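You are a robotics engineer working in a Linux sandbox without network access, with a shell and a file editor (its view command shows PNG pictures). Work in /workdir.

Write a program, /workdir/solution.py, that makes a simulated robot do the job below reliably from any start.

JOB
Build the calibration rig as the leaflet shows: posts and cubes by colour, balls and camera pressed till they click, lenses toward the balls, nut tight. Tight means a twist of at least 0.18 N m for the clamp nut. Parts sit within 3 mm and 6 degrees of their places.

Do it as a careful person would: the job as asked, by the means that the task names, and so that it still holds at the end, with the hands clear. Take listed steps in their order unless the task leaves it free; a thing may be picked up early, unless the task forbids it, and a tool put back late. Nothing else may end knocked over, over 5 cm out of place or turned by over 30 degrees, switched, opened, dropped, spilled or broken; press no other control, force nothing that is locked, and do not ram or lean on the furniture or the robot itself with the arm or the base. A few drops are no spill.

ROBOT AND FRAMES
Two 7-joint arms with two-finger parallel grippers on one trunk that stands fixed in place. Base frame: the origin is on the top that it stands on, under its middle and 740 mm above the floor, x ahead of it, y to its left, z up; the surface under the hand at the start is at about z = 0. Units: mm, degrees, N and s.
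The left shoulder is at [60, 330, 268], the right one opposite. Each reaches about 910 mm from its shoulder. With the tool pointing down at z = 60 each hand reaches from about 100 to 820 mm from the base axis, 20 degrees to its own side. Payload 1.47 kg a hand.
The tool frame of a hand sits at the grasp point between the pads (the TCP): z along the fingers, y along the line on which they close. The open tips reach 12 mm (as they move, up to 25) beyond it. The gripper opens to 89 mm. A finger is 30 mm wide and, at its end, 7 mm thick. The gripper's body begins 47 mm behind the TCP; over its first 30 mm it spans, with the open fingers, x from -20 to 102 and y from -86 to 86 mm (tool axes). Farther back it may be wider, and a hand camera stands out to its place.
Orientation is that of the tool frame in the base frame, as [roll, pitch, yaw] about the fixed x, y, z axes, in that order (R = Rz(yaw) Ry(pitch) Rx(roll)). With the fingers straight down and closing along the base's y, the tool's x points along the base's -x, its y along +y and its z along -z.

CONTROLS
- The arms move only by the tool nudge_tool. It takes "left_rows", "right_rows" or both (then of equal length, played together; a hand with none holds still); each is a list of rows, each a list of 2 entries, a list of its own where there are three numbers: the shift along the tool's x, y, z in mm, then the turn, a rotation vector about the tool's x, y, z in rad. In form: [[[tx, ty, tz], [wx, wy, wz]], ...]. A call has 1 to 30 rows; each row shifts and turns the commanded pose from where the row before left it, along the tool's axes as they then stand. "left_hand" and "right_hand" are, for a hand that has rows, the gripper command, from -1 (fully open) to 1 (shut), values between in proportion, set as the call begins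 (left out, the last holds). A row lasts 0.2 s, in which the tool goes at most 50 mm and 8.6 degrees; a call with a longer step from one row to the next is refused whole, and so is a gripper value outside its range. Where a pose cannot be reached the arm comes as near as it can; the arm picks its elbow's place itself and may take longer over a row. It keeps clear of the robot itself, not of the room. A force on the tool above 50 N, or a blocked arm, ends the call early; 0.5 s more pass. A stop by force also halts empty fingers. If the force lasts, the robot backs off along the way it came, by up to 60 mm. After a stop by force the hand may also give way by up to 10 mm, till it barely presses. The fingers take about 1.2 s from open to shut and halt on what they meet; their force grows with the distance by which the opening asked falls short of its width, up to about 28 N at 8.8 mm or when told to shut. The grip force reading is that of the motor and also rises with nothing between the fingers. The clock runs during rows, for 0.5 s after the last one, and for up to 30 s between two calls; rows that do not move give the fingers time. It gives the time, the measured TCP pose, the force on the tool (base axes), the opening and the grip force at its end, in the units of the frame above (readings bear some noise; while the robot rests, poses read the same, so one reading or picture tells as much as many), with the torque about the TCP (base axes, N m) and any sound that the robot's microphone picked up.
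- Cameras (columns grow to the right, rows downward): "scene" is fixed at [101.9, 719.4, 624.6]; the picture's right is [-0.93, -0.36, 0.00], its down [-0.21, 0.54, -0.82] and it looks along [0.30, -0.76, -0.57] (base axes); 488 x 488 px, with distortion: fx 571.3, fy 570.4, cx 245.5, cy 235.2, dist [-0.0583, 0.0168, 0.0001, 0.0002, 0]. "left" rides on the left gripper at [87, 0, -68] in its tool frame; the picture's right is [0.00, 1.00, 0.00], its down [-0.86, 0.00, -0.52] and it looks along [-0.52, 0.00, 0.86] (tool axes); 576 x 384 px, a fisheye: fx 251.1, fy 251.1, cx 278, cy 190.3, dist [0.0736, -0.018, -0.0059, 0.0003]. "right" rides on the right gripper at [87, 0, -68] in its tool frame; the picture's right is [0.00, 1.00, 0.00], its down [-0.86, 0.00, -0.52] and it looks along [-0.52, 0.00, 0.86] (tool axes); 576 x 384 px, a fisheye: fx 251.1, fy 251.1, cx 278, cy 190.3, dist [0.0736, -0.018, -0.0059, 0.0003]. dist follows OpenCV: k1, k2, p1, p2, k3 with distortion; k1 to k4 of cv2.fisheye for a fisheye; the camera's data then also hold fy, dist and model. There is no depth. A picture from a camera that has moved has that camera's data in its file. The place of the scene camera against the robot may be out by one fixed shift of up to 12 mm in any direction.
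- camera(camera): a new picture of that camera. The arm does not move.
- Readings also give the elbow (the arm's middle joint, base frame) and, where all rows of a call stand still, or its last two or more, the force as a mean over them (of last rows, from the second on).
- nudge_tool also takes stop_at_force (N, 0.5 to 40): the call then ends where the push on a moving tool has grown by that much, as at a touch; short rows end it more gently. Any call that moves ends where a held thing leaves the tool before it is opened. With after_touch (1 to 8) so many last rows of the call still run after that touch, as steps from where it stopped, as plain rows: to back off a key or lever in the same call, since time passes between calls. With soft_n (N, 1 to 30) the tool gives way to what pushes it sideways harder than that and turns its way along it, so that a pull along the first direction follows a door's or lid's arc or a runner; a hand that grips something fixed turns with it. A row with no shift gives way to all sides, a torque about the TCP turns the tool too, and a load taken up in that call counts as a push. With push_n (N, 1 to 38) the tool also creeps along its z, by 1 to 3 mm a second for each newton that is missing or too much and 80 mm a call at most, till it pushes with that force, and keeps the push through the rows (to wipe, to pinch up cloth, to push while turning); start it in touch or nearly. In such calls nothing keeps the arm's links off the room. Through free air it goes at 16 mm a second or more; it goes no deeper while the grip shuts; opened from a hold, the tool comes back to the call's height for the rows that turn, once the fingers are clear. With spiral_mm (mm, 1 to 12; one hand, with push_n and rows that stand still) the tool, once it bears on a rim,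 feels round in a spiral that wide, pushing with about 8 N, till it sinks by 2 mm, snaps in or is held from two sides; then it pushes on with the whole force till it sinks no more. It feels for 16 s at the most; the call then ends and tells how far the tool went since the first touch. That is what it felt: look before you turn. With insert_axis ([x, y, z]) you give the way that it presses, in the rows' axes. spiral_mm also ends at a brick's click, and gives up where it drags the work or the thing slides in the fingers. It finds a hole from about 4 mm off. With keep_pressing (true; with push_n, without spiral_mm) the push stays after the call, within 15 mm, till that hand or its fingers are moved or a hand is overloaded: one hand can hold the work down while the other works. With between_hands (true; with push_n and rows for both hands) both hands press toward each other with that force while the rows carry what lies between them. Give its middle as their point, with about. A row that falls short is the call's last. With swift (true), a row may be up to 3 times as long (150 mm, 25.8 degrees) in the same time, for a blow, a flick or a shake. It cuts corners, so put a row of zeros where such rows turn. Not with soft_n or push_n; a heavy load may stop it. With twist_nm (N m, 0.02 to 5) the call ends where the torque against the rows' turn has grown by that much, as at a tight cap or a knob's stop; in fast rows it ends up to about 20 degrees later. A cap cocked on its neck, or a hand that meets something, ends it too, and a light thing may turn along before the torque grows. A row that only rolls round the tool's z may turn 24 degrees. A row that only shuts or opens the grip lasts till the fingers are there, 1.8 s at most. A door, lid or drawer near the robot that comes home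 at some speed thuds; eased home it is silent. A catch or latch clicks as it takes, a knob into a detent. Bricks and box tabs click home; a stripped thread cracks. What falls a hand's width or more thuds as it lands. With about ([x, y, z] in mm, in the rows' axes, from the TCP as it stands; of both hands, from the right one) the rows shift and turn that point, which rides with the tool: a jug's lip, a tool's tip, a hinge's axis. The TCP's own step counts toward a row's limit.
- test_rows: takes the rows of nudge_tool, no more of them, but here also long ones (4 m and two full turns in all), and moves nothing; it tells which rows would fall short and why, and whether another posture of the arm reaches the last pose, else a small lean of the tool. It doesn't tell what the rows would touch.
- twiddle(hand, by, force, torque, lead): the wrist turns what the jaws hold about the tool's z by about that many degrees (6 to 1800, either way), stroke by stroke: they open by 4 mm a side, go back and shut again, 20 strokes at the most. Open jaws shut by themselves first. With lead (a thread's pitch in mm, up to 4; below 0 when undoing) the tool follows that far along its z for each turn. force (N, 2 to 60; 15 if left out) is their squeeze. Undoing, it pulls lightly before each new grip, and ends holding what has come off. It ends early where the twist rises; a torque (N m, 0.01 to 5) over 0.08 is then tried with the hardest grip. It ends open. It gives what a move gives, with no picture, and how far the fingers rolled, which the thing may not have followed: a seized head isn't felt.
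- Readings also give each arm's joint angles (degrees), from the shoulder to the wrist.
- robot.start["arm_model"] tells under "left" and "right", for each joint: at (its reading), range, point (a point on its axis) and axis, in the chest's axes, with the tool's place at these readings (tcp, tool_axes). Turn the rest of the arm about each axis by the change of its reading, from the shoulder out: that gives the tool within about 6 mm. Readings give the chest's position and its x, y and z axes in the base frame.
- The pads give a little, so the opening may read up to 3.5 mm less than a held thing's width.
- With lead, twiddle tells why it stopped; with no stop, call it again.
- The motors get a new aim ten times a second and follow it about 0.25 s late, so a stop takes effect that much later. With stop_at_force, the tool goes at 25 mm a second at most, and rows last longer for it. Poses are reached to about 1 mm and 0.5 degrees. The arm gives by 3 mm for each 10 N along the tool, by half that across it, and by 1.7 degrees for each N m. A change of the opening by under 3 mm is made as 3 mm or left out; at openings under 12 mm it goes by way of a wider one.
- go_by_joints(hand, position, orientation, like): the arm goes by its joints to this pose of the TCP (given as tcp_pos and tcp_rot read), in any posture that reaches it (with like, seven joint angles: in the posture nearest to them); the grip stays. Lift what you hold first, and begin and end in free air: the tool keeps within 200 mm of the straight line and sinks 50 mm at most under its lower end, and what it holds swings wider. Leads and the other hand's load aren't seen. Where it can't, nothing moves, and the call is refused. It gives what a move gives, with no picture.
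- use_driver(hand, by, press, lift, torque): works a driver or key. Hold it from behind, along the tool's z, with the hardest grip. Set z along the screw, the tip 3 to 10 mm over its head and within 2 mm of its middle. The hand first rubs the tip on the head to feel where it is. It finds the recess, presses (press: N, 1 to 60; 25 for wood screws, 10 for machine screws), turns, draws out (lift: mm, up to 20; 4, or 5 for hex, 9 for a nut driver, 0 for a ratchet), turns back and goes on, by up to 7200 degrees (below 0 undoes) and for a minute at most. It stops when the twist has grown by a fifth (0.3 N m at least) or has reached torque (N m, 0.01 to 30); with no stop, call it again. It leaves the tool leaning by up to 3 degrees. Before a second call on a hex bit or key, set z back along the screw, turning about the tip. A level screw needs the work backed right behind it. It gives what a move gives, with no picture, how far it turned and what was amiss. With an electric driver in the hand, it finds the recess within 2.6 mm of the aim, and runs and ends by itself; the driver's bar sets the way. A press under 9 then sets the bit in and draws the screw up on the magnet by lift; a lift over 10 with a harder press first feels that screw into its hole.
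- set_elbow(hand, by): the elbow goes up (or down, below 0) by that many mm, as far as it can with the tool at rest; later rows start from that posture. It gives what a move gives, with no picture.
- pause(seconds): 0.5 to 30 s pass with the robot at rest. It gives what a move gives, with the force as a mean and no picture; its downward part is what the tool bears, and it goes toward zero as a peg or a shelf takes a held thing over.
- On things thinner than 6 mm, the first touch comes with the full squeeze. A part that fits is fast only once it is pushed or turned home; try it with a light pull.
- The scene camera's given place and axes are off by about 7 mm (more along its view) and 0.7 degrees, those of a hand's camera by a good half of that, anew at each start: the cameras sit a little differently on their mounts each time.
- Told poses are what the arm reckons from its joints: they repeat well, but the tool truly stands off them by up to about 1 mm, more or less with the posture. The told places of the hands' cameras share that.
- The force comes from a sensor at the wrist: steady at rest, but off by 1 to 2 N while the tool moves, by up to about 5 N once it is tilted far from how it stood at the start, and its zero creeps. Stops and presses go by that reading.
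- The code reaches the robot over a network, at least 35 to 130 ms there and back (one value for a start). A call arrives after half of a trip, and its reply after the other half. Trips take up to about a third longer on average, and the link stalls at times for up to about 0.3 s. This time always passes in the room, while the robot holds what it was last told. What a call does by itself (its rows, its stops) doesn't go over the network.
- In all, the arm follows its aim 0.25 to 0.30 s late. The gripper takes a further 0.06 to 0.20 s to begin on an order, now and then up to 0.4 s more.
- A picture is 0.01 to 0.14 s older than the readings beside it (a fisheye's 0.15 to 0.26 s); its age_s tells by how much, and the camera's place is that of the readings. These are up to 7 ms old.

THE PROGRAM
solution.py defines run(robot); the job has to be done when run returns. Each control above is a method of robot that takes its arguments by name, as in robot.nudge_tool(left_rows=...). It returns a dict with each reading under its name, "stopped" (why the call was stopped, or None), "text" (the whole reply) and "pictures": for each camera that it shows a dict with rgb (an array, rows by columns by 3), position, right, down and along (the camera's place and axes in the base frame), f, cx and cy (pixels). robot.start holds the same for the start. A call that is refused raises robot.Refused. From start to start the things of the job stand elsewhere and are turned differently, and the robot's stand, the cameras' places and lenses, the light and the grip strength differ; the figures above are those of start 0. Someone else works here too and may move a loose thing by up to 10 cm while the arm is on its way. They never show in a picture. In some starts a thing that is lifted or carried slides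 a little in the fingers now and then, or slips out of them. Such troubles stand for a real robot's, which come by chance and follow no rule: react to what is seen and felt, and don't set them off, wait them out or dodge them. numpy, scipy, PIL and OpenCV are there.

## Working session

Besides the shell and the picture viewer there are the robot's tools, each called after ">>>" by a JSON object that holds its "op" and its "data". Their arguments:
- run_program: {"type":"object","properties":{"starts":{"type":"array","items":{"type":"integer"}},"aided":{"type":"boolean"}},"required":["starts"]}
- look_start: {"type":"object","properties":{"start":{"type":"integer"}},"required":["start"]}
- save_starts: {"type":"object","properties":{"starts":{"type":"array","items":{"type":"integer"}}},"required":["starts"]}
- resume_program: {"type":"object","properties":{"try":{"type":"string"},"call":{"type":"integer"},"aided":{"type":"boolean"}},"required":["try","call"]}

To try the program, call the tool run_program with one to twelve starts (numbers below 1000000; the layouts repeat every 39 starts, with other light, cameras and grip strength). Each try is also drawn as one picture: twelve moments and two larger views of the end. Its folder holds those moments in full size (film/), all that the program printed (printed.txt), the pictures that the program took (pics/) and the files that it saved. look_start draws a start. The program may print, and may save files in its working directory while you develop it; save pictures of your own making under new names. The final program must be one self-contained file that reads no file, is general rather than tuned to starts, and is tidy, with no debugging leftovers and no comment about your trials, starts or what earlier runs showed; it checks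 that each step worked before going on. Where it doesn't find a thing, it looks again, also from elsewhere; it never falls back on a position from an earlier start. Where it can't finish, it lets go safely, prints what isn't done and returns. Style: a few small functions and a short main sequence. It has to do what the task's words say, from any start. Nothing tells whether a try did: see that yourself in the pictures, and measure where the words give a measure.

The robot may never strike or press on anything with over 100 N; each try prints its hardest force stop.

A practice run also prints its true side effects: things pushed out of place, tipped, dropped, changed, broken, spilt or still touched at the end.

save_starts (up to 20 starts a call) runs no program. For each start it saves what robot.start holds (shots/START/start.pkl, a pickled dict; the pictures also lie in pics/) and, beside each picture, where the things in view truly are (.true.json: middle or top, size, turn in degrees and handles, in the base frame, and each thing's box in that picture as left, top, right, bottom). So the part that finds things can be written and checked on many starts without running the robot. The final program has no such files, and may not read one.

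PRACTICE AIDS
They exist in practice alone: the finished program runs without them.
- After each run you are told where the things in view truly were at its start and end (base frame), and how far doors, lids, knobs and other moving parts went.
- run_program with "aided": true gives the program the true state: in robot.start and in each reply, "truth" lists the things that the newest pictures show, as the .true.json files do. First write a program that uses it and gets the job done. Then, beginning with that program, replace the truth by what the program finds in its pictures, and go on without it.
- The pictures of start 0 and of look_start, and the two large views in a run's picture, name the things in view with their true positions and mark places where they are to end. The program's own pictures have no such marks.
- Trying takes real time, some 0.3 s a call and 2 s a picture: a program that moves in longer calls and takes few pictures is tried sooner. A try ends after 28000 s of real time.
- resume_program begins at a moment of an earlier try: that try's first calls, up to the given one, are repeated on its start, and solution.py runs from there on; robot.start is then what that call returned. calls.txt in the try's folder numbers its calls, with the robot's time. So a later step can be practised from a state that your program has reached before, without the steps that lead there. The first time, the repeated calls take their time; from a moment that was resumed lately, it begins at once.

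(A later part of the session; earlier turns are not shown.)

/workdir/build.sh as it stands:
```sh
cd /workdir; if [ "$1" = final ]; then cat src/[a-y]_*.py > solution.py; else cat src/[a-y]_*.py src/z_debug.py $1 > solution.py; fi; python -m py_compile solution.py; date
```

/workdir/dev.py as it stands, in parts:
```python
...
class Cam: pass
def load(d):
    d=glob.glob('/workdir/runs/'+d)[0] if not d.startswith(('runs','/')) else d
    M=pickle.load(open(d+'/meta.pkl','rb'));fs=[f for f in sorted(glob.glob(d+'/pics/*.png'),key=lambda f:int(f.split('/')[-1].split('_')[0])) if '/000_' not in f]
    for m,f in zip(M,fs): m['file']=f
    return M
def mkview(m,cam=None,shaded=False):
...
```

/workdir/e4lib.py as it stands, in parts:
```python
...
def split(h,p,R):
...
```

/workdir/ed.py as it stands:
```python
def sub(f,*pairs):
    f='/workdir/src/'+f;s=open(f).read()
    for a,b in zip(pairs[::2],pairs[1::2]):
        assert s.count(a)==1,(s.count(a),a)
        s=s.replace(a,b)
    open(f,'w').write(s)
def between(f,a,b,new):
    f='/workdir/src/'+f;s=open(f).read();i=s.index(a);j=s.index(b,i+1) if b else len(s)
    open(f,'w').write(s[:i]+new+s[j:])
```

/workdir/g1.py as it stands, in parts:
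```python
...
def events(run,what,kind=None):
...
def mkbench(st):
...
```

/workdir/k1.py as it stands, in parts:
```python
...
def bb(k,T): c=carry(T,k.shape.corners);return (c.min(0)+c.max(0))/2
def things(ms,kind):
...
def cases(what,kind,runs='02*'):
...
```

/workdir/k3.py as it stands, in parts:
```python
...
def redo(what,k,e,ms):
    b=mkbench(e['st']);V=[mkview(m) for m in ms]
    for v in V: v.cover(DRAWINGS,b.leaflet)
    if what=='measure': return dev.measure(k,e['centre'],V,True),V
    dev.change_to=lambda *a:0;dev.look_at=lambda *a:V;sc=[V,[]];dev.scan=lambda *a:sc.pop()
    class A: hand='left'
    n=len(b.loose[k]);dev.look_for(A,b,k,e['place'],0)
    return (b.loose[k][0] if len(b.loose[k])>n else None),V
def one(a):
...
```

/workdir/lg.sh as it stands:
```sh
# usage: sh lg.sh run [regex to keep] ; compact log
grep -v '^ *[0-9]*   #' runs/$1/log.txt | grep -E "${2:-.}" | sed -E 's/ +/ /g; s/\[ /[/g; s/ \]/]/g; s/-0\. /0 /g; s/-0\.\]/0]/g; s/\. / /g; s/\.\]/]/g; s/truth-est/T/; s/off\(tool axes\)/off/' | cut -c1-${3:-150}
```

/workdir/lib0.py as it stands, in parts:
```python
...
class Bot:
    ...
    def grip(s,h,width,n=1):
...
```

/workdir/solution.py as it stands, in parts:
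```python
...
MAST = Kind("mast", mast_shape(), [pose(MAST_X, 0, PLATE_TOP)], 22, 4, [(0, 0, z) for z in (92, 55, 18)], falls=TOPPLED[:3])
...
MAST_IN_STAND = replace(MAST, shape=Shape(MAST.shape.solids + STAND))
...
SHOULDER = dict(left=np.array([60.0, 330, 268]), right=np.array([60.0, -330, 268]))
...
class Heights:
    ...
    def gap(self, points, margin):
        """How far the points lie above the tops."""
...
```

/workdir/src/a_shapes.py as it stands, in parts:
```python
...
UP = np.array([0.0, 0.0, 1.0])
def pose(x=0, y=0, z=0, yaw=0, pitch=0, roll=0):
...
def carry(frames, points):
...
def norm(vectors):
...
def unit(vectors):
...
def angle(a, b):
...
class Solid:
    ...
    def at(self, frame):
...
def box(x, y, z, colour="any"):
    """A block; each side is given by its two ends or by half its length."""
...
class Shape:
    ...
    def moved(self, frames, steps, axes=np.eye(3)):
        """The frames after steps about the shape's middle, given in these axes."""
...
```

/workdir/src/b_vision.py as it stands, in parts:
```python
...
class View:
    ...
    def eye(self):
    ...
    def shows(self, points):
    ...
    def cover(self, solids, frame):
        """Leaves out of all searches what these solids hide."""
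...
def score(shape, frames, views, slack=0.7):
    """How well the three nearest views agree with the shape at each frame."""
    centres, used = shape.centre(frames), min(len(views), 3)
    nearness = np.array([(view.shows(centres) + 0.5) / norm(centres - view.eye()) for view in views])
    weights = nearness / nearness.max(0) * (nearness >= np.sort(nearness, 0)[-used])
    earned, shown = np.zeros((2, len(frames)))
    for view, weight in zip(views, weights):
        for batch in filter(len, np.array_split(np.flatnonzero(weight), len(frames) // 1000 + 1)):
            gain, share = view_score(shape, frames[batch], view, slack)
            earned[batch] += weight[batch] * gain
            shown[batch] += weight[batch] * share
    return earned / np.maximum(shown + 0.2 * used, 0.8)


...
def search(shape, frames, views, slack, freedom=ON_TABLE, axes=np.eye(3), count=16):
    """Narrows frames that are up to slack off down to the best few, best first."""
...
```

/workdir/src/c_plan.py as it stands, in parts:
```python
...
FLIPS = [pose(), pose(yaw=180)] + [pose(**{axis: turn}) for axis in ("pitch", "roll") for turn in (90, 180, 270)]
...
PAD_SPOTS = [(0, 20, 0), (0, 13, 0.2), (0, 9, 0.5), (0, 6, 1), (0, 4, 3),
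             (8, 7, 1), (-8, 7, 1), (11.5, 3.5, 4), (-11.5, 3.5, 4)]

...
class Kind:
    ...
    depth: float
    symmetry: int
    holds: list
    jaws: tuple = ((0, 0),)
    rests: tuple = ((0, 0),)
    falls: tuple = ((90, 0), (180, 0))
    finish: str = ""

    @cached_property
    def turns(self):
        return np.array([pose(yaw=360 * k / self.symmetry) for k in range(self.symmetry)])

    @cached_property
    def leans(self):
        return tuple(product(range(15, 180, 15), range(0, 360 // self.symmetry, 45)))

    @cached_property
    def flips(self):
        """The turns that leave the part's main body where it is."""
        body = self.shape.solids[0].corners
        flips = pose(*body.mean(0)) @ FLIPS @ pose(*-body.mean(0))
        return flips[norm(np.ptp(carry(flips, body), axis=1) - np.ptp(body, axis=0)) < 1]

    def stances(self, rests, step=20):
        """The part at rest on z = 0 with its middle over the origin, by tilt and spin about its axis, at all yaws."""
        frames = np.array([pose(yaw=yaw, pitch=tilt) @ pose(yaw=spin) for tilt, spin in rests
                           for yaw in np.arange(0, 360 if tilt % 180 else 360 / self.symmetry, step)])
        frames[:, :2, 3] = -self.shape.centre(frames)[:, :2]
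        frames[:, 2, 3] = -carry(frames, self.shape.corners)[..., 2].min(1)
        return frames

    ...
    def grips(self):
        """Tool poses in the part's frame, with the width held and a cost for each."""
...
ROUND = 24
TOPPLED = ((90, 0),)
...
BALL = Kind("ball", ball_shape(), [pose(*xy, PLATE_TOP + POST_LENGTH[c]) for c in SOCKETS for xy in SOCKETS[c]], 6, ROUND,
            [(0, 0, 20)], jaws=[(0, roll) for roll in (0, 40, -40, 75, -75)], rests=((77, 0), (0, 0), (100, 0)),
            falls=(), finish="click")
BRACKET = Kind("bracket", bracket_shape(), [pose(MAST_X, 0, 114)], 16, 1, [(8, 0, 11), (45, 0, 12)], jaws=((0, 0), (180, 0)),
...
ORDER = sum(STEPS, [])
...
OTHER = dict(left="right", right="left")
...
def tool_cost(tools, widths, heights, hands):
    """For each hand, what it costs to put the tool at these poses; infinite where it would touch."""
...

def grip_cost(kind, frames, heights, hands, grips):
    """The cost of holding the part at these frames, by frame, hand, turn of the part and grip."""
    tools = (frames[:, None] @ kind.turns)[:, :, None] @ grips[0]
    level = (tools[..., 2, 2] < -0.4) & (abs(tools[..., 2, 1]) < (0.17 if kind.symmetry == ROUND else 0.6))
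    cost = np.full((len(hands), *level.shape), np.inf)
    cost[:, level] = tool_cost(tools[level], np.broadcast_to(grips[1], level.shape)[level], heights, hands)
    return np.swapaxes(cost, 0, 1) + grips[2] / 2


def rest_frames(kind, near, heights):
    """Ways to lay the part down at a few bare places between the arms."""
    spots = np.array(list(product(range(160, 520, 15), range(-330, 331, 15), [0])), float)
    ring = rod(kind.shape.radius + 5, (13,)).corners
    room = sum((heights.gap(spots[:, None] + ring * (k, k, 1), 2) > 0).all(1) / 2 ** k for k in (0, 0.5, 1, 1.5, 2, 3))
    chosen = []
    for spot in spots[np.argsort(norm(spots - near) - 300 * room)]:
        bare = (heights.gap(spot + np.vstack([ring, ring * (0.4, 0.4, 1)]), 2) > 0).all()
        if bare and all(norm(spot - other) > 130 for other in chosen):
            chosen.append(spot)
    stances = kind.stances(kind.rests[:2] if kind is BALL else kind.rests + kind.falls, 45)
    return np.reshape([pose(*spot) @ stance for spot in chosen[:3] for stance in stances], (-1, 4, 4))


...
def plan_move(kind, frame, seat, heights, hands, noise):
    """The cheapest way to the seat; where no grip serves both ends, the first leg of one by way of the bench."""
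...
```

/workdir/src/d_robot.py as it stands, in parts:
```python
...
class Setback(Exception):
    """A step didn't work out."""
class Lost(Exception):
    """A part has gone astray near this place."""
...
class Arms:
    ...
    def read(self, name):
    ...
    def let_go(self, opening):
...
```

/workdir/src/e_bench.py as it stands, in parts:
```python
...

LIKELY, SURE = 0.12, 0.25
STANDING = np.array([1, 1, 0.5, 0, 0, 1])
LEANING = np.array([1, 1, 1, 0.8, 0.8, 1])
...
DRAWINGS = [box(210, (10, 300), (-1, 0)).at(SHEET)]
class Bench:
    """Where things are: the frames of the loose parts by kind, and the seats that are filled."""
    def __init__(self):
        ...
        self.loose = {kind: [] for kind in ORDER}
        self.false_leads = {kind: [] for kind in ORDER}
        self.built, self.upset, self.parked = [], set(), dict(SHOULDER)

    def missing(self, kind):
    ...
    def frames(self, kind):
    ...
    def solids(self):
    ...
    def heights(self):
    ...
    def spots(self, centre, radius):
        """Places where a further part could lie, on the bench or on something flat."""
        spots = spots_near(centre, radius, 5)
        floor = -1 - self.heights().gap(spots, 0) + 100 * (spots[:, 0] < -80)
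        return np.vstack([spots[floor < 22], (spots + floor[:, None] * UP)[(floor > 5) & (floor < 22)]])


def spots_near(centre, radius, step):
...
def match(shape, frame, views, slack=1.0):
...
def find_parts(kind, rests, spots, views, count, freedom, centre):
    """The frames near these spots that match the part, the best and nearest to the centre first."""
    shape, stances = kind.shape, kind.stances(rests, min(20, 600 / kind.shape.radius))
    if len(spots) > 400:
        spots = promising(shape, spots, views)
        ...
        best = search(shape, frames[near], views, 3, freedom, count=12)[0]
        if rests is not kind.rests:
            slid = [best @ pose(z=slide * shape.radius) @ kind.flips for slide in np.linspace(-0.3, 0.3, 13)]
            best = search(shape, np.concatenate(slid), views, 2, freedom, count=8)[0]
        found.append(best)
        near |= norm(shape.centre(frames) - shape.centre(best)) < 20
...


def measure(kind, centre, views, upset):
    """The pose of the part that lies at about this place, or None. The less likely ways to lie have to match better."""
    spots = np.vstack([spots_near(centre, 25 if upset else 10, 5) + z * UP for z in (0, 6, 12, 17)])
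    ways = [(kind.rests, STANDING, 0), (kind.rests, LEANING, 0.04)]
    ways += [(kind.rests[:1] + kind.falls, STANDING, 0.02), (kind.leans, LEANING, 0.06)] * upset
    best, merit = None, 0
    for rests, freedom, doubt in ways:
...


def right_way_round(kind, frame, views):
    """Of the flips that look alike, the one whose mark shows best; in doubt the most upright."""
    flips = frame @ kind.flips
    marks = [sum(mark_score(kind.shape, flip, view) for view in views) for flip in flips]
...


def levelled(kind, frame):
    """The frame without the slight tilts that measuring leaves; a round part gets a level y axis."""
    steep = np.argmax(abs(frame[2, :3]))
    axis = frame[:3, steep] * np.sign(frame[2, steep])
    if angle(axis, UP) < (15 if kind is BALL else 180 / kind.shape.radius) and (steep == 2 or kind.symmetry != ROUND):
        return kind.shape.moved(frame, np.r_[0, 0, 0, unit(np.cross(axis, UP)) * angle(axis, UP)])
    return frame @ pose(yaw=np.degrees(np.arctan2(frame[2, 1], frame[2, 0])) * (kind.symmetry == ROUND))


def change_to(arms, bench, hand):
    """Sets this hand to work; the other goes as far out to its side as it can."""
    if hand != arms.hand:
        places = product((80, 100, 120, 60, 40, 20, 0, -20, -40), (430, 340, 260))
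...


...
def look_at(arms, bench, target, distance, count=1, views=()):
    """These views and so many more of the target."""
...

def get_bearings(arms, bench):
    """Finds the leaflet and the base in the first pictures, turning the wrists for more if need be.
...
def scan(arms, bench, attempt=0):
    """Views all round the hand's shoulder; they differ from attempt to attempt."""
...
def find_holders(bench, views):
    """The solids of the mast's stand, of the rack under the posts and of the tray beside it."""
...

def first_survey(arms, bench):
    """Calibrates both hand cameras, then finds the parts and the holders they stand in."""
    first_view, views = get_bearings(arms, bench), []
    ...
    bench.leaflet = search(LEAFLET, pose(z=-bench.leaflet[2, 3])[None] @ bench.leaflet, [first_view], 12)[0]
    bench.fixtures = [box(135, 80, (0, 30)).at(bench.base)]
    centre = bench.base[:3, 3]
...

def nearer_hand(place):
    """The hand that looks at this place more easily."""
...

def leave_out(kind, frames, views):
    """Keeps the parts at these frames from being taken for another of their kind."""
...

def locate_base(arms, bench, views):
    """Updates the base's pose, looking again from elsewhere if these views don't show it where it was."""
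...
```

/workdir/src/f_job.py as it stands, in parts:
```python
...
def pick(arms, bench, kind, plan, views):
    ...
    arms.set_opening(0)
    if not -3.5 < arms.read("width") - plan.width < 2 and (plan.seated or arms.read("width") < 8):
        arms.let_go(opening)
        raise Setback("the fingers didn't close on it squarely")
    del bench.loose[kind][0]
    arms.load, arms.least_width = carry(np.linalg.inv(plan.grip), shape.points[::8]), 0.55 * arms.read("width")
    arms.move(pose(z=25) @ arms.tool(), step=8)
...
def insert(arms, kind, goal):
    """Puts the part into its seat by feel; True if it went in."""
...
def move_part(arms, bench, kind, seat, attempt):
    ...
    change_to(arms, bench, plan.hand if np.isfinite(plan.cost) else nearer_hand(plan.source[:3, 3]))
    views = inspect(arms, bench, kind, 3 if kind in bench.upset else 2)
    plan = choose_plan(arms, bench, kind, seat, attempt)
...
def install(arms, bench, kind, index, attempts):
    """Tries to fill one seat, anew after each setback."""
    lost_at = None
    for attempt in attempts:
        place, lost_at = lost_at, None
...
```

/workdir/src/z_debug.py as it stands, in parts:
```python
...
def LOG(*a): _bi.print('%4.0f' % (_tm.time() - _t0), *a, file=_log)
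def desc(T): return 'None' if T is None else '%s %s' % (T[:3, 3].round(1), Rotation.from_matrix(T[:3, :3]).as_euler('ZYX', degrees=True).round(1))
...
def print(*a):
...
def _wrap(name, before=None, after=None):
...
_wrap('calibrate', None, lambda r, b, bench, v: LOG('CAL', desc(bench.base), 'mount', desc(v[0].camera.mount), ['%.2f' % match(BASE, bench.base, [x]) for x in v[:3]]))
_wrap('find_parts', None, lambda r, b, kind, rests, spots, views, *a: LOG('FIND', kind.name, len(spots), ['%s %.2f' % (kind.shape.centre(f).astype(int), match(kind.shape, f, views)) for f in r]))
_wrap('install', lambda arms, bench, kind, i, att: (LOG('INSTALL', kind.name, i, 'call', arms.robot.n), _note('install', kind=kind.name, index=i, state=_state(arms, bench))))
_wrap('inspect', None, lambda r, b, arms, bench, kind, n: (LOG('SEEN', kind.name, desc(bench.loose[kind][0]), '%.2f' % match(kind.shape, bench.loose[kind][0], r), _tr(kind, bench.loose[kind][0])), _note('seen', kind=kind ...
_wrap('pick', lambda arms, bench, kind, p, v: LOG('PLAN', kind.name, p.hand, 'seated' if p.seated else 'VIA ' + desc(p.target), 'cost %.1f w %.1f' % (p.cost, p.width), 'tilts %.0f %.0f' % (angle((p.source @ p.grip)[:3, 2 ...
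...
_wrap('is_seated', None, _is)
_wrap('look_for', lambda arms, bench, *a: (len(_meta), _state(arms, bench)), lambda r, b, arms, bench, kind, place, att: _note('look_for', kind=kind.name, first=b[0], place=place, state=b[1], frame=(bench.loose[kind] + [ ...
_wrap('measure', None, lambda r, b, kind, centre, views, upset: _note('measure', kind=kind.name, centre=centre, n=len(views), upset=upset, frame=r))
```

```bash
cd /workdir && export OMP_NUM_THREADS=1; cat > /tmp/e.py <<'E'
import sys;sys.path.insert(0,'/workdir')
from ed import *
sub('e_bench.py','''        if rests is not kind.rests:
            slid = [best @ pose(z=slide * shape.radius) @ kind.flips for slide in np.linspace(-0.3, 0.3, 13)]
            best = search(shape, np.concatenate(slid), views, 2, freedom, count=8)[0]
''','''        if rests is not kind.rests:
            best = search(shape, kind.twins(best, np.linspace(-0.3, 0.3, 13) * shape.radius), views, 2, freedom, count=8)[0]
''','''    spots = np.vstack([spots_near(centre, 25 if upset else 10, 5) + z * UP for z in (0, 6, 12, 17)])
    ways = [(kind.rests, STANDING, 0), (kind.rests, LEANING, 0.04)]
    ways += [(kind.rests[:1] + kind.falls, STANDING, 0.02), (kind.leans, LEANING, 0.06)] * upset
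''','''    radius, floors = (10 + kind.shape.radius / 3, (0, 6, 12, 17)) if upset else (8, (0, 3))
    spots = np.vstack([spots_near(centre, radius, 4) + z * UP for z in floors])
    ways = [(kind.rests, STANDING, 0), (kind.rests, LEANING, 0.04)]
    ways += [(kind.rests + kind.falls, STANDING, 0.02), (kind.leans, LEANING, 0.06)] * upset
''','flips = frame @ kind.flips','flips = kind.twins(frame, [0])','if len(spots) > 400:','if count > 1:',
'LIKELY, SURE = 0.12, 0.25','LIKELY, SURE, CERTAIN = 0.12, 0.25, 0.33','''        self.false_leads = {kind: [] for kind in ORDER}
''','')
between('c_plan.py','    @cached_property\n    def leans','    def stances','''    @cached_property
    def leans(self):
        """The ways to rest against something; a long part can't stand on its head."""
        return tuple(product(range(15, 150 if self.falls is TOPPLED else 181, 15), range(0, 360 // self.symmetry, 45)))

    def twins(self, frame, slides):
        """The frames that put the part's main body in the same place, or so far along its axis."""
        body = self.shape.solids[0].corners
        flips = pose(*body.mean(0)) @ FLIPS @ pose(*-body.mean(0))
        flips = frame @ flips[norm(np.ptp(carry(flips, body), axis=1) - np.ptp(body, axis=0)) < 1]
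        return np.vstack([flips[angle(flips[:, :3, 2], UP) < self.leans[-1][0] + 10] @ pose(z=slide) for slide in slides])

''')
sub('c_plan.py','falls=(), finish','falls=((130, 0),), finish')
between('c_plan.py','def grip_cost','def rest_frames','''def grip_cost(kind, frames, heights, hands, grips):
    """The cost of holding the part at these frames, by frame, hand, turn of the part and grip."""
    costs = np.full((len(frames), len(hands), kind.symmetry, len(grips[0])), np.inf)
    for frame, cost in zip(frames, costs):
        tools = (frame @ kind.turns)[:, None] @ grips[0]
        level = (tools[..., 2, 2] < -0.4) & (abs(tools[..., 2, 1]) < (0.17 if kind.symmetry == ROUND else 0.6))
        cost[:, level] = tool_cost(tools[level], np.broadcast_to(grips[1], level.shape)[level], heights, hands)
    return costs + grips[2] / 2


''')
between('e_bench.py','def leave_out','def locate_base','''def leads(arms, bench, kind, place, attempt):
    """Where a further part of this kind may lie: round this place, or without one anywhere on the bench."""
    if place is None:
        views = scan(arms, bench, attempt)
        change_to(arms, bench, OTHER[arms.hand])
        views += scan(arms, bench, attempt)
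        place, radius = bench.base[:3, 3], 750
    else:
        change_to(arms, bench, nearer_hand(place))
        views, radius = look_at(arms, bench, place * (1, 1, 0), 260, 3), 230
    for view, frame in product(views, bench.frames(kind)):
        view.cover(kind.shape.solids, frame)
    rests = 5 * (kind.rests + kind.falls) + kind.leans
    return find_parts(kind, rests, bench.spots(place, radius), views, 10 + radius // 30, LEANING, place)[:3]


def look_for(arms, bench, kind, place, attempt):
    """Looks for a part that has gone astray, first near the place, and checks each lead from close by."""
    known = bench.loose[kind]
    bench.upset.add(kind)
    for area in [place] * (place is not None) + [None]:
        for lead in leads(arms, bench, kind, area, attempt):
            bench.loose[kind] = [lead] + known
            with suppress(Lost, Setback):
                change_to(arms, bench, nearer_hand(lead[:3, 3]))
                views = inspect(arms, bench, kind)
                if match(kind.shape, bench.loose[kind][0], views) > (CERTAIN if attempt < 5 else SURE):
                    return
            bench.loose[kind] = known


def inspect(arms, bench, kind):
    """Measures the next loose part from two sides, or from four if it may have fallen over."""
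    centre, upset = kind.shape.centre(bench.loose[kind][0]), kind in bench.upset
    views = look_at(arms, bench, centre, 160, 4 if upset else 2)
    frame = measure(kind, centre, views, upset)
    if frame is None or any(norm(kind.shape.centre(frame - other)) < 10 for other in bench.frames(kind)[1:]):
        del bench.loose[kind][0]
        raise Lost("it isn't where it was seen", centre)
    bench.loose[kind][0] = frame
    return views


''')
sub('f_job.py','inspect(arms, bench, kind, 3 if kind in bench.upset else 2)','inspect(arms, bench, kind)')
sub('z_debug.py',"lambda r, b, arms, bench, kind, n: (LOG('SEEN'","lambda r, b, arms, bench, kind: (LOG('SEEN'","_wrap('look_for', lambda","_wrap('leads', lambda","frame=(bench.loose[kind] + [None])[0]","frame=(r + [None])[0]","for f in r]))","for f in r[:9]]))")
E
python /tmp/e.py; sed -i 's/    n=len(b.loose\[k\]);dev.look_for(A,b,k,e\[.place.\],0)/    r=dev.leads(A,b,k,e["place"],0)/; s/    return (b.loose\[k\]\[0\] if len(b.loose\[k\])>n else None),V/    return (r+[None])[0],V/' k3.py
python k7.py mast,cube,post,ball;  python k3.py measure post,ball
cat > k8.py <<'E'
# plans for the measured poses of upset parts
from k3 import *
import multiprocessing as mp
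def get(a):
    n,k,e,ms,t=C[a];return redo('measure',k,e,ms)[0]
if sys.argv[1]=='make':
    C=[];seen=set()
    for c in cases('measure','',os.environ.get('R','02*')):
        key=c[4] and (c[0].split(':')[0],c[1].name,*np.int_(c[4]['centre'])//12)
        if key and c[2]['upset'] and key not in seen and (c[4]['tilt'] and c[1] is not BALL or c[4]['centre'][2]>12): C.append(c);seen.add(key)
    with mp.Pool(2) as p: R=p.map(get,range(len(C)),1)
    pickle.dump([(n,k.name,e['st'],t,f) for (n,k,e,ms,t),f in zip(C,R) if f is not None],open('tmp/pl.pkl','wb'))
def chain(d):
    n,kn,st,t,f=d;k=K[kn];b=mkbench(st);b.parked=dict(left=np.array([135,753,290]),right=np.array([135,-753,290]));b.loose[k]=[x for x in b.loose[k] if norm(k.shape.centre(x-f))>15]
    seat=b.base@k.seats[(b.missing(k)+[0])[0]];H=b.heights();s='%s %s t%d z%d:'%(n[4:],kn[0]+kn.split()[-1][:2],t['tilt'],t['centre'][2]);t0=time.time()
    for i in range(4):
        p=plan_move(k,f,seat,H,['left','right'],0)
        s+=' %s%.0f(%d,%d)'%('' if p.seated else 'via%d:'%angle(p.target[:3,2],UP),p.cost,angle((p.source@p.grip)[:3,2],-UP),angle((p.target@p.grip)[:3,2],-UP))
        if p.seated or np.isinf(p.cost): break
        f=p.target
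    return s if i or p.cost>5 else ''
if __name__=='__main__':
    with mp.Pool(2) as p: print('; '.join(filter(None,p.map(chain,pickle.load(open('tmp/pl.pkl','rb')),1))))
E
time python k8.py make
```

```text
mast 7 [0.57 0.57 0.57 0.62] err new/old [1.08 1.37] []
cube 15 [0.4  0.56 0.6  0.63] err new/old [0.83 0.82] []
post 19 [0.41 0.47 0.54 0.64] err new/old [1.69 2.12] [('29:139', 't0 d5 t9 BAD')]
ball 7 [0.38 0.44 0.48 0.51] err new/old [1.61 3.09] []
post measure 6/85 bad, 2s each; good scores [0.42 0.54 0.63 0.7 ] 
   1:120 GHOST 0.42; 1:135 GHOST 0.33; 22:46 t0 d9 t0 0.37; 5:81 GHOST 0.63; 5:93 t90 d4 t90 0.69; 5:163 t90 d4 t91 0.69
ball measure 3/32 bad, 4s each; good scores [0.34 0.41 0.47 0.54] 
   29:192 GHOST 0.49; 5:173 t0 d41 t76 0.45; 5:177 GHOST 0.55
1:24 mma t103 z22: 13(45,59); 1:28 mma t90 z10: 9(40,49); 1:32 mma t90 z10: 9(39,49); 1:36 mma t90 z10: inf(89,179); 1:40 mma t90 z10: inf(89,179); 1:44 mma t90 z10: 9(39,49); 1:48 mma t90 z10: inf(90,179); 1:58 ocu t180 z17: via89:20(39,50) via89:9(0,0) 6(30,59); 1:62 ocu t90 z17: via89:9(0,0) 6(30,59); 1:114 bpo t0 z58: inf(179,179); 1:167 ypo t90 z18: 10(49,39); 1:171 ypo t90 z6: 9(29,59); 1:197 bpo t75 z17: 8(35,40); 2:39 ocu t90 z17: 7(39,50); 2:51 gcu t90 z22: inf(90,179); 29:24 mma t90 z10: via89:14(0,0) 9(50,40); 29:28 mma t90 z10: 7(59,30); 29:39 mma t90 z10: 9(29,60); 29:89 bpo t90 z6: via89:18(0,0) 9(40,49); 29:93 bpo t90 z6: 9(39,49); 29:116 bpo t90 z6: 10(49,39); 29:126 bpo t90 z6: 10(40,49); 35:24 mma t90 z10: via89:15(10,10) 9(40,49); 35:30 mma t90 z10: 10(30,59); 35:34 mma t90 z10: 9(40,49); 35:116 bpo t0 z58: inf(179,179); 35:143 ypo t71 z17: via0:11(10,60) 0(0,0); 35:151 ypo t90 z26: 6(40,49); 35:171 ypo t90 z26: 6(40,49); 35:195 bpo t90 z6: 12(40,49); 35:224 ypo t90 z6: via89:16(0,0) 9(50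,40); 35:228 ypo t90 z6: 10(39,49); 35:243 bba t124 z14: via77:10(38,3) 5(37,39); 5:29 ocu t24 z25: 7(32,9); 5:33 ocu t0 z17: 5(9,9); 5:85 ypo t90 z6: via89:18(1,0) 10(50,39); 5:89 ypo t90 z6: via89:16(0,0) 10(40,49); 5:93 ypo t90 z6: via0:15(30,60) 0(0,0); 5:110 ypo t90 z6: via89:16(0,0) 10(50,39); 5:114 ypo t90 z6: via89:17(1,0) 10(50,39); 5:118 ypo t90 z6: via89:16(0,0) 10(50,39); 5:147 ypo t90 z6: via89:16(0,0) 10(50,39); 5:163 ypo t90 z6: via0:16(30,60) 1(10,9); 5:173 bba t0 z19: via77:15(34,9) 6(37,39); 5:242 bbr t174 z9: via174:29(24,24) via70:18(54,50) 4(30,40); 5:246 bbr t174 z9: via70:18(54,50) 4(30,40); 5:267 bbr t174 z9: via70:18(54,50) 4(30,40); 6:24 mma t90 z10: via89:12(0,0) 9(40,50); 6:28 mma t90 z10: 9(40,50)
real	2m49.102s
user	5m30.179s
sys	0m2.529s
```

```bash
cd /workdir && export OMP_NUM_THREADS=1; cat > /tmp/e.py <<'E'
import sys;sys.path.insert(0,'/workdir')
from ed import *
between('e_bench.py','def levelled','def change_to','''def levelled(kind, frame):
    """The frame without the slight tilts that measuring leaves, and not sunk into the bench; a round part gets a level y axis."""
    if kind.symmetry == ROUND:
        frame = frame @ pose(yaw=np.degrees(np.arctan2(frame[2, 1], frame[2, 0])))
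    steep = 2 if kind is BALL else np.argmax(abs(frame[2, :3]))
    axis = frame[:3, steep] * np.sign(frame[2, steep])
    if angle(axis, UP) < (15 if kind is BALL else 180 / kind.shape.radius):
        frame = kind.shape.moved(frame, np.r_[0, 0, 0, unit(np.cross(axis, UP)) * angle(axis, UP)])
    return pose(z=max(-carry(frame, kind.shape.corners)[:, 2].min(), 0)) @ frame


''')
sub('c_plan.py','(8, 7, 1), (-8, 7, 1), ','(8, 7, 1), (-8, 7, 1), (9, 6, 2), (-9, 6, 2), ')
E
python /tmp/e.py; sh lg.sh 020_start17 'CAL|INSTALL|PRINT|SEEN|PLAN|FIND mast' 150 | head -16; python - <<'E'
from g1 import *
e,m=events('020_start17','install')[0];st=e['state'];print(desc(st['leaflet']),st['hand'],desc(m['tool']))
e,m=events('019_start17','install')[0];st=e['state'];print(desc(st['leaflet']),st['hand'],desc(m['tool']))
E
grep -n 'INSTALL mast' -A4 runs/020_start17/log.txt | cut -c1-220 | head -8
```

```text
 43 CAL [397.8 -66 0] [-67.8 0 0] mount [-0.7 0.1 1] [-0.1 -0.3 -0.2] ['0.71', '0.71', '0.67']
 90 CAL [398.5 -66.2 0] [-67.8 0 0] mount [-0.3 -1.4 0.4] [0 0 -0.3] ['0.66', '0.73', '0.64']
 93 FIND mast 39416 ['[1066 -231 64] 0.33', '[1046 -226 66] 0.31', '[1014 -220 62] 0.28', '[1056 -201 63] 0.25']
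 118 INSTALL mast 0 call 66
 121 PRINT mast: the arm has no free way
 126 PRINT mast: the arm has no free way
 131 PRINT mast: the arm has no free way
 136 PRINT mast: the arm has no free way
 141 PRINT mast: the arm has no free way
 141 INSTALL mast 0 call 66
 146 PRINT mast: the arm has no free way
 150 PRINT mast: the arm has no free way
 153 PRINT mast: the arm has no free way
 153 INSTALL orange cube 0 call 66
 182 SEEN orange cube [41.8 -120.9 -1.5] [24.6 0 0] 0.69 T [-0.8 -0.1 1.4] yaw -65.0 tilt 0
 182 PLAN orange cube right seated cost 2.9 w 34.6 tilts 10 10 hold [0 0 15.4]
[511.2  33.2   0. ] ypr [46.9  0.   0. ] right [ 152.5 -615.2  270.2] ypr [-161.9   -0.1 -180. ]
66: 118 INSTALL mast 0 call 66
67- 121 PRINT mast: the arm has no free way
68- 126 PRINT mast: the arm has no free way
69- 131 PRINT mast: the arm has no free way
70- 136 PRINT mast: the arm has no free way
--
72: 141 INSTALL mast 0 call 66
73- 146 PRINT mast: the arm has no free wayTraceback (most recent call last):
  File "<stdin>", line 3, in <module>
  File "/workdir/g1.py", line 6, in events
    return [(e,M[e['pic']]) for e in pickle.load(open(d+'/ev.pkl','rb')) if e['what']==what and (kind is None or kind in e['kind'])]
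                                                 ~~~~^^^^^^^^^^^^^^^^^^
FileNotFoundError: [Errno 2] No such file or directory: '/workdir/runs/019_start17/ev.pkl'
```

```bash
cd /workdir && export OMP_NUM_THREADS=1; ls runs/*/ev.pkl | sed 's/runs.//; s/.ev.pkl//; s/start//' | tr '\n' ' '; cat h3.py | head -12; cat > /tmp/e.py <<'E'
import sys;sys.path.insert(0,'/workdir')
from ed import *
between('e_bench.py','    bench.fixtures = [box(135, 80, (0, 30))','def nearer_hand','''    take_stock(bench, views)


''')
sub('e_bench.py','def first_survey','''def take_stock(bench, views):
    """Finds the parts as they stand at first, and their holders."""
    bench.fixtures = [box(135, 80, (0, 30)).at(bench.base)]
    centre = bench.base[:3, 3]
    for kind in ORDER:
        found = find_parts(MAST_IN_STAND if kind is MAST else kind, kind.rests, bench.spots(centre, 750), views,
                           len(kind.seats) + 6, STANDING, centre)
        bench.loose[kind] = found[:len(kind.seats)]
    bench.fixtures = find_holders(bench, views)


def first_survey''','"""Calibrates both hand cameras, then finds the parts and the holders they stand in."""','"""Calibrates both hand cameras and looks over the whole bench."""')
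E
python /tmp/e.py; cat > k9.py <<'E'
# re-runs the survey's part finding on logged views
from k3 import *
import multiprocessing as mp
def one(d):
    e=pickle.load(open(d+'/ev.pkl','rb'))[0];st=e['state'];M=[m for m in load(d)[:e['pic']+1] if 'get_bearings' not in m['who']]
    if 'file' not in M[-1]: return ''
    cams={}
    for h,(g,mo) in st['cams'].items(): cams[h]=Cam();cams[h].grey,cams[h].mount=g,mo
    V=[mkview(m,cams[m['hand']]) for m in M];b=Bench();b.base,b.leaflet=st['base'],st['leaflet']
    for v in V: v.cover(DRAWINGS,b.leaflet)
    rest={};fp=dev.__dict__.setdefault('fp0',dev.find_parts)
    def spy(k,*a): r=fp(k,*a);rest[k.name]=[match(k.shape,f,V) for f in r];return r
    dev.find_parts=spy;t0=time.time();dev.take_stock(b,V);s='%s %.0fs'%(d[5:].replace('start',''),time.time()-t0)
    for k in ORDER:
        T=things(M,k.name);n=len(k.seats);sc=rest[k.name]+[0]*9
        miss=[np.int_(t['centre']).tolist() for t in T if all(norm((bb(k,f)-t['centre'])[:2])>7 for f in b.loose[k])]
        if miss: s+=' MISS %s %s'%(k.name,miss)
        if miss or min(sc[:n])<sc[n]+.08: s+=' [%s %.2f/%.2f]'%(k.name,min(sc[:n]),sc[n])
    return s
D=[d[:-7] for d in sorted(glob.glob('runs/%s/ev.pkl'%sys.argv[1]))]
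with mp.Pool(2) as p: print('\n'.join(filter(None,p.map(one,D,1))))
E
time python k9.py '0*'
```

```text
015_0 015_18 015_3 018_18 018_4 018_8 019_0 019_22 019_3 019_35 019_4 019_8 020_1 020_17 020_2 020_22 020_29 020_35 020_5 020_6 from g1 import *
from tr import truth
NM={'camera mast':'mast','orange tag cube':'orange cube','green tag cube':'green cube','marker ball':'ball','camera bracket':'bracket','clamp nut':'nut','stereo camera':'camera'}
for d in sorted(glob.glob('runs/'+sys.argv[1]+'*')):
    try: st=pickle.load(open(d+'/ev.pkl','rb'))[0]['state']
    except Exception: continue
    s=int(d.split('start')[1]);o=[]
    for t in truth(s%39):
        k=K.get(NM.get(t['name'],t['name']))
        if k:
            e=min([norm((k.shape.centre(f)-t['centre'])[:2]) for f in st['loose'][k.name]]+[999])
            if e>6+2*(k is BALL): o.append('%s %s %.0f'%(k.name,t['centre'][:2],e))
015_0 20s
015_18 20s
015_3 17s MISS ball [[328, -238, 19]] [ball 0.13/0.11] [nut -0.06/0.00] [camera 0.24/0.20]
018_18 18s MISS ball [[328, -138, 19]] [ball 0.18/0.07]
018_4 18s MISS ball [[228, -138, 19]] [ball 0.23/0.13]
018_8 18s [camera 0.21/0.15]
019_0 18s MISS ball [[328, -290, 19]] [ball 0.17/0.11]
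019_22 18s
019_3 19s MISS ball [[328, -238, 19]] [ball 0.18/0.13] [nut 0.07/0.00]
019_35 17s MISS ball [[278, -392, 19]] [ball 0.14/0.00]
019_4 18s
019_8 17s
020_1 17s MISS ball [[272, -138, 19], [443, -98, 11]] [ball 0.11/0.06]
020_17 17s MISS mast [[276, 92, 66]] [mast 0.47/0.44] MISS ball [[508, -327, 19]] [ball 0.11/0.05] [camera 0.15/0.20]
020_2 16s [ball 0.26/0.30]
020_22 17s
020_29 17s MISS ball [[328, -140, 19]] [ball 0.18/0.08]
020_35 17s
020_5 18s MISS ball [[328, -138, 19]] [ball 0.09/0.07]
020_6 18s MISS ball [[328, -240, 19]] [ball 0.18/0.14]
real	2m59.613s
user	5m54.414s
sys	0m1.155s
```

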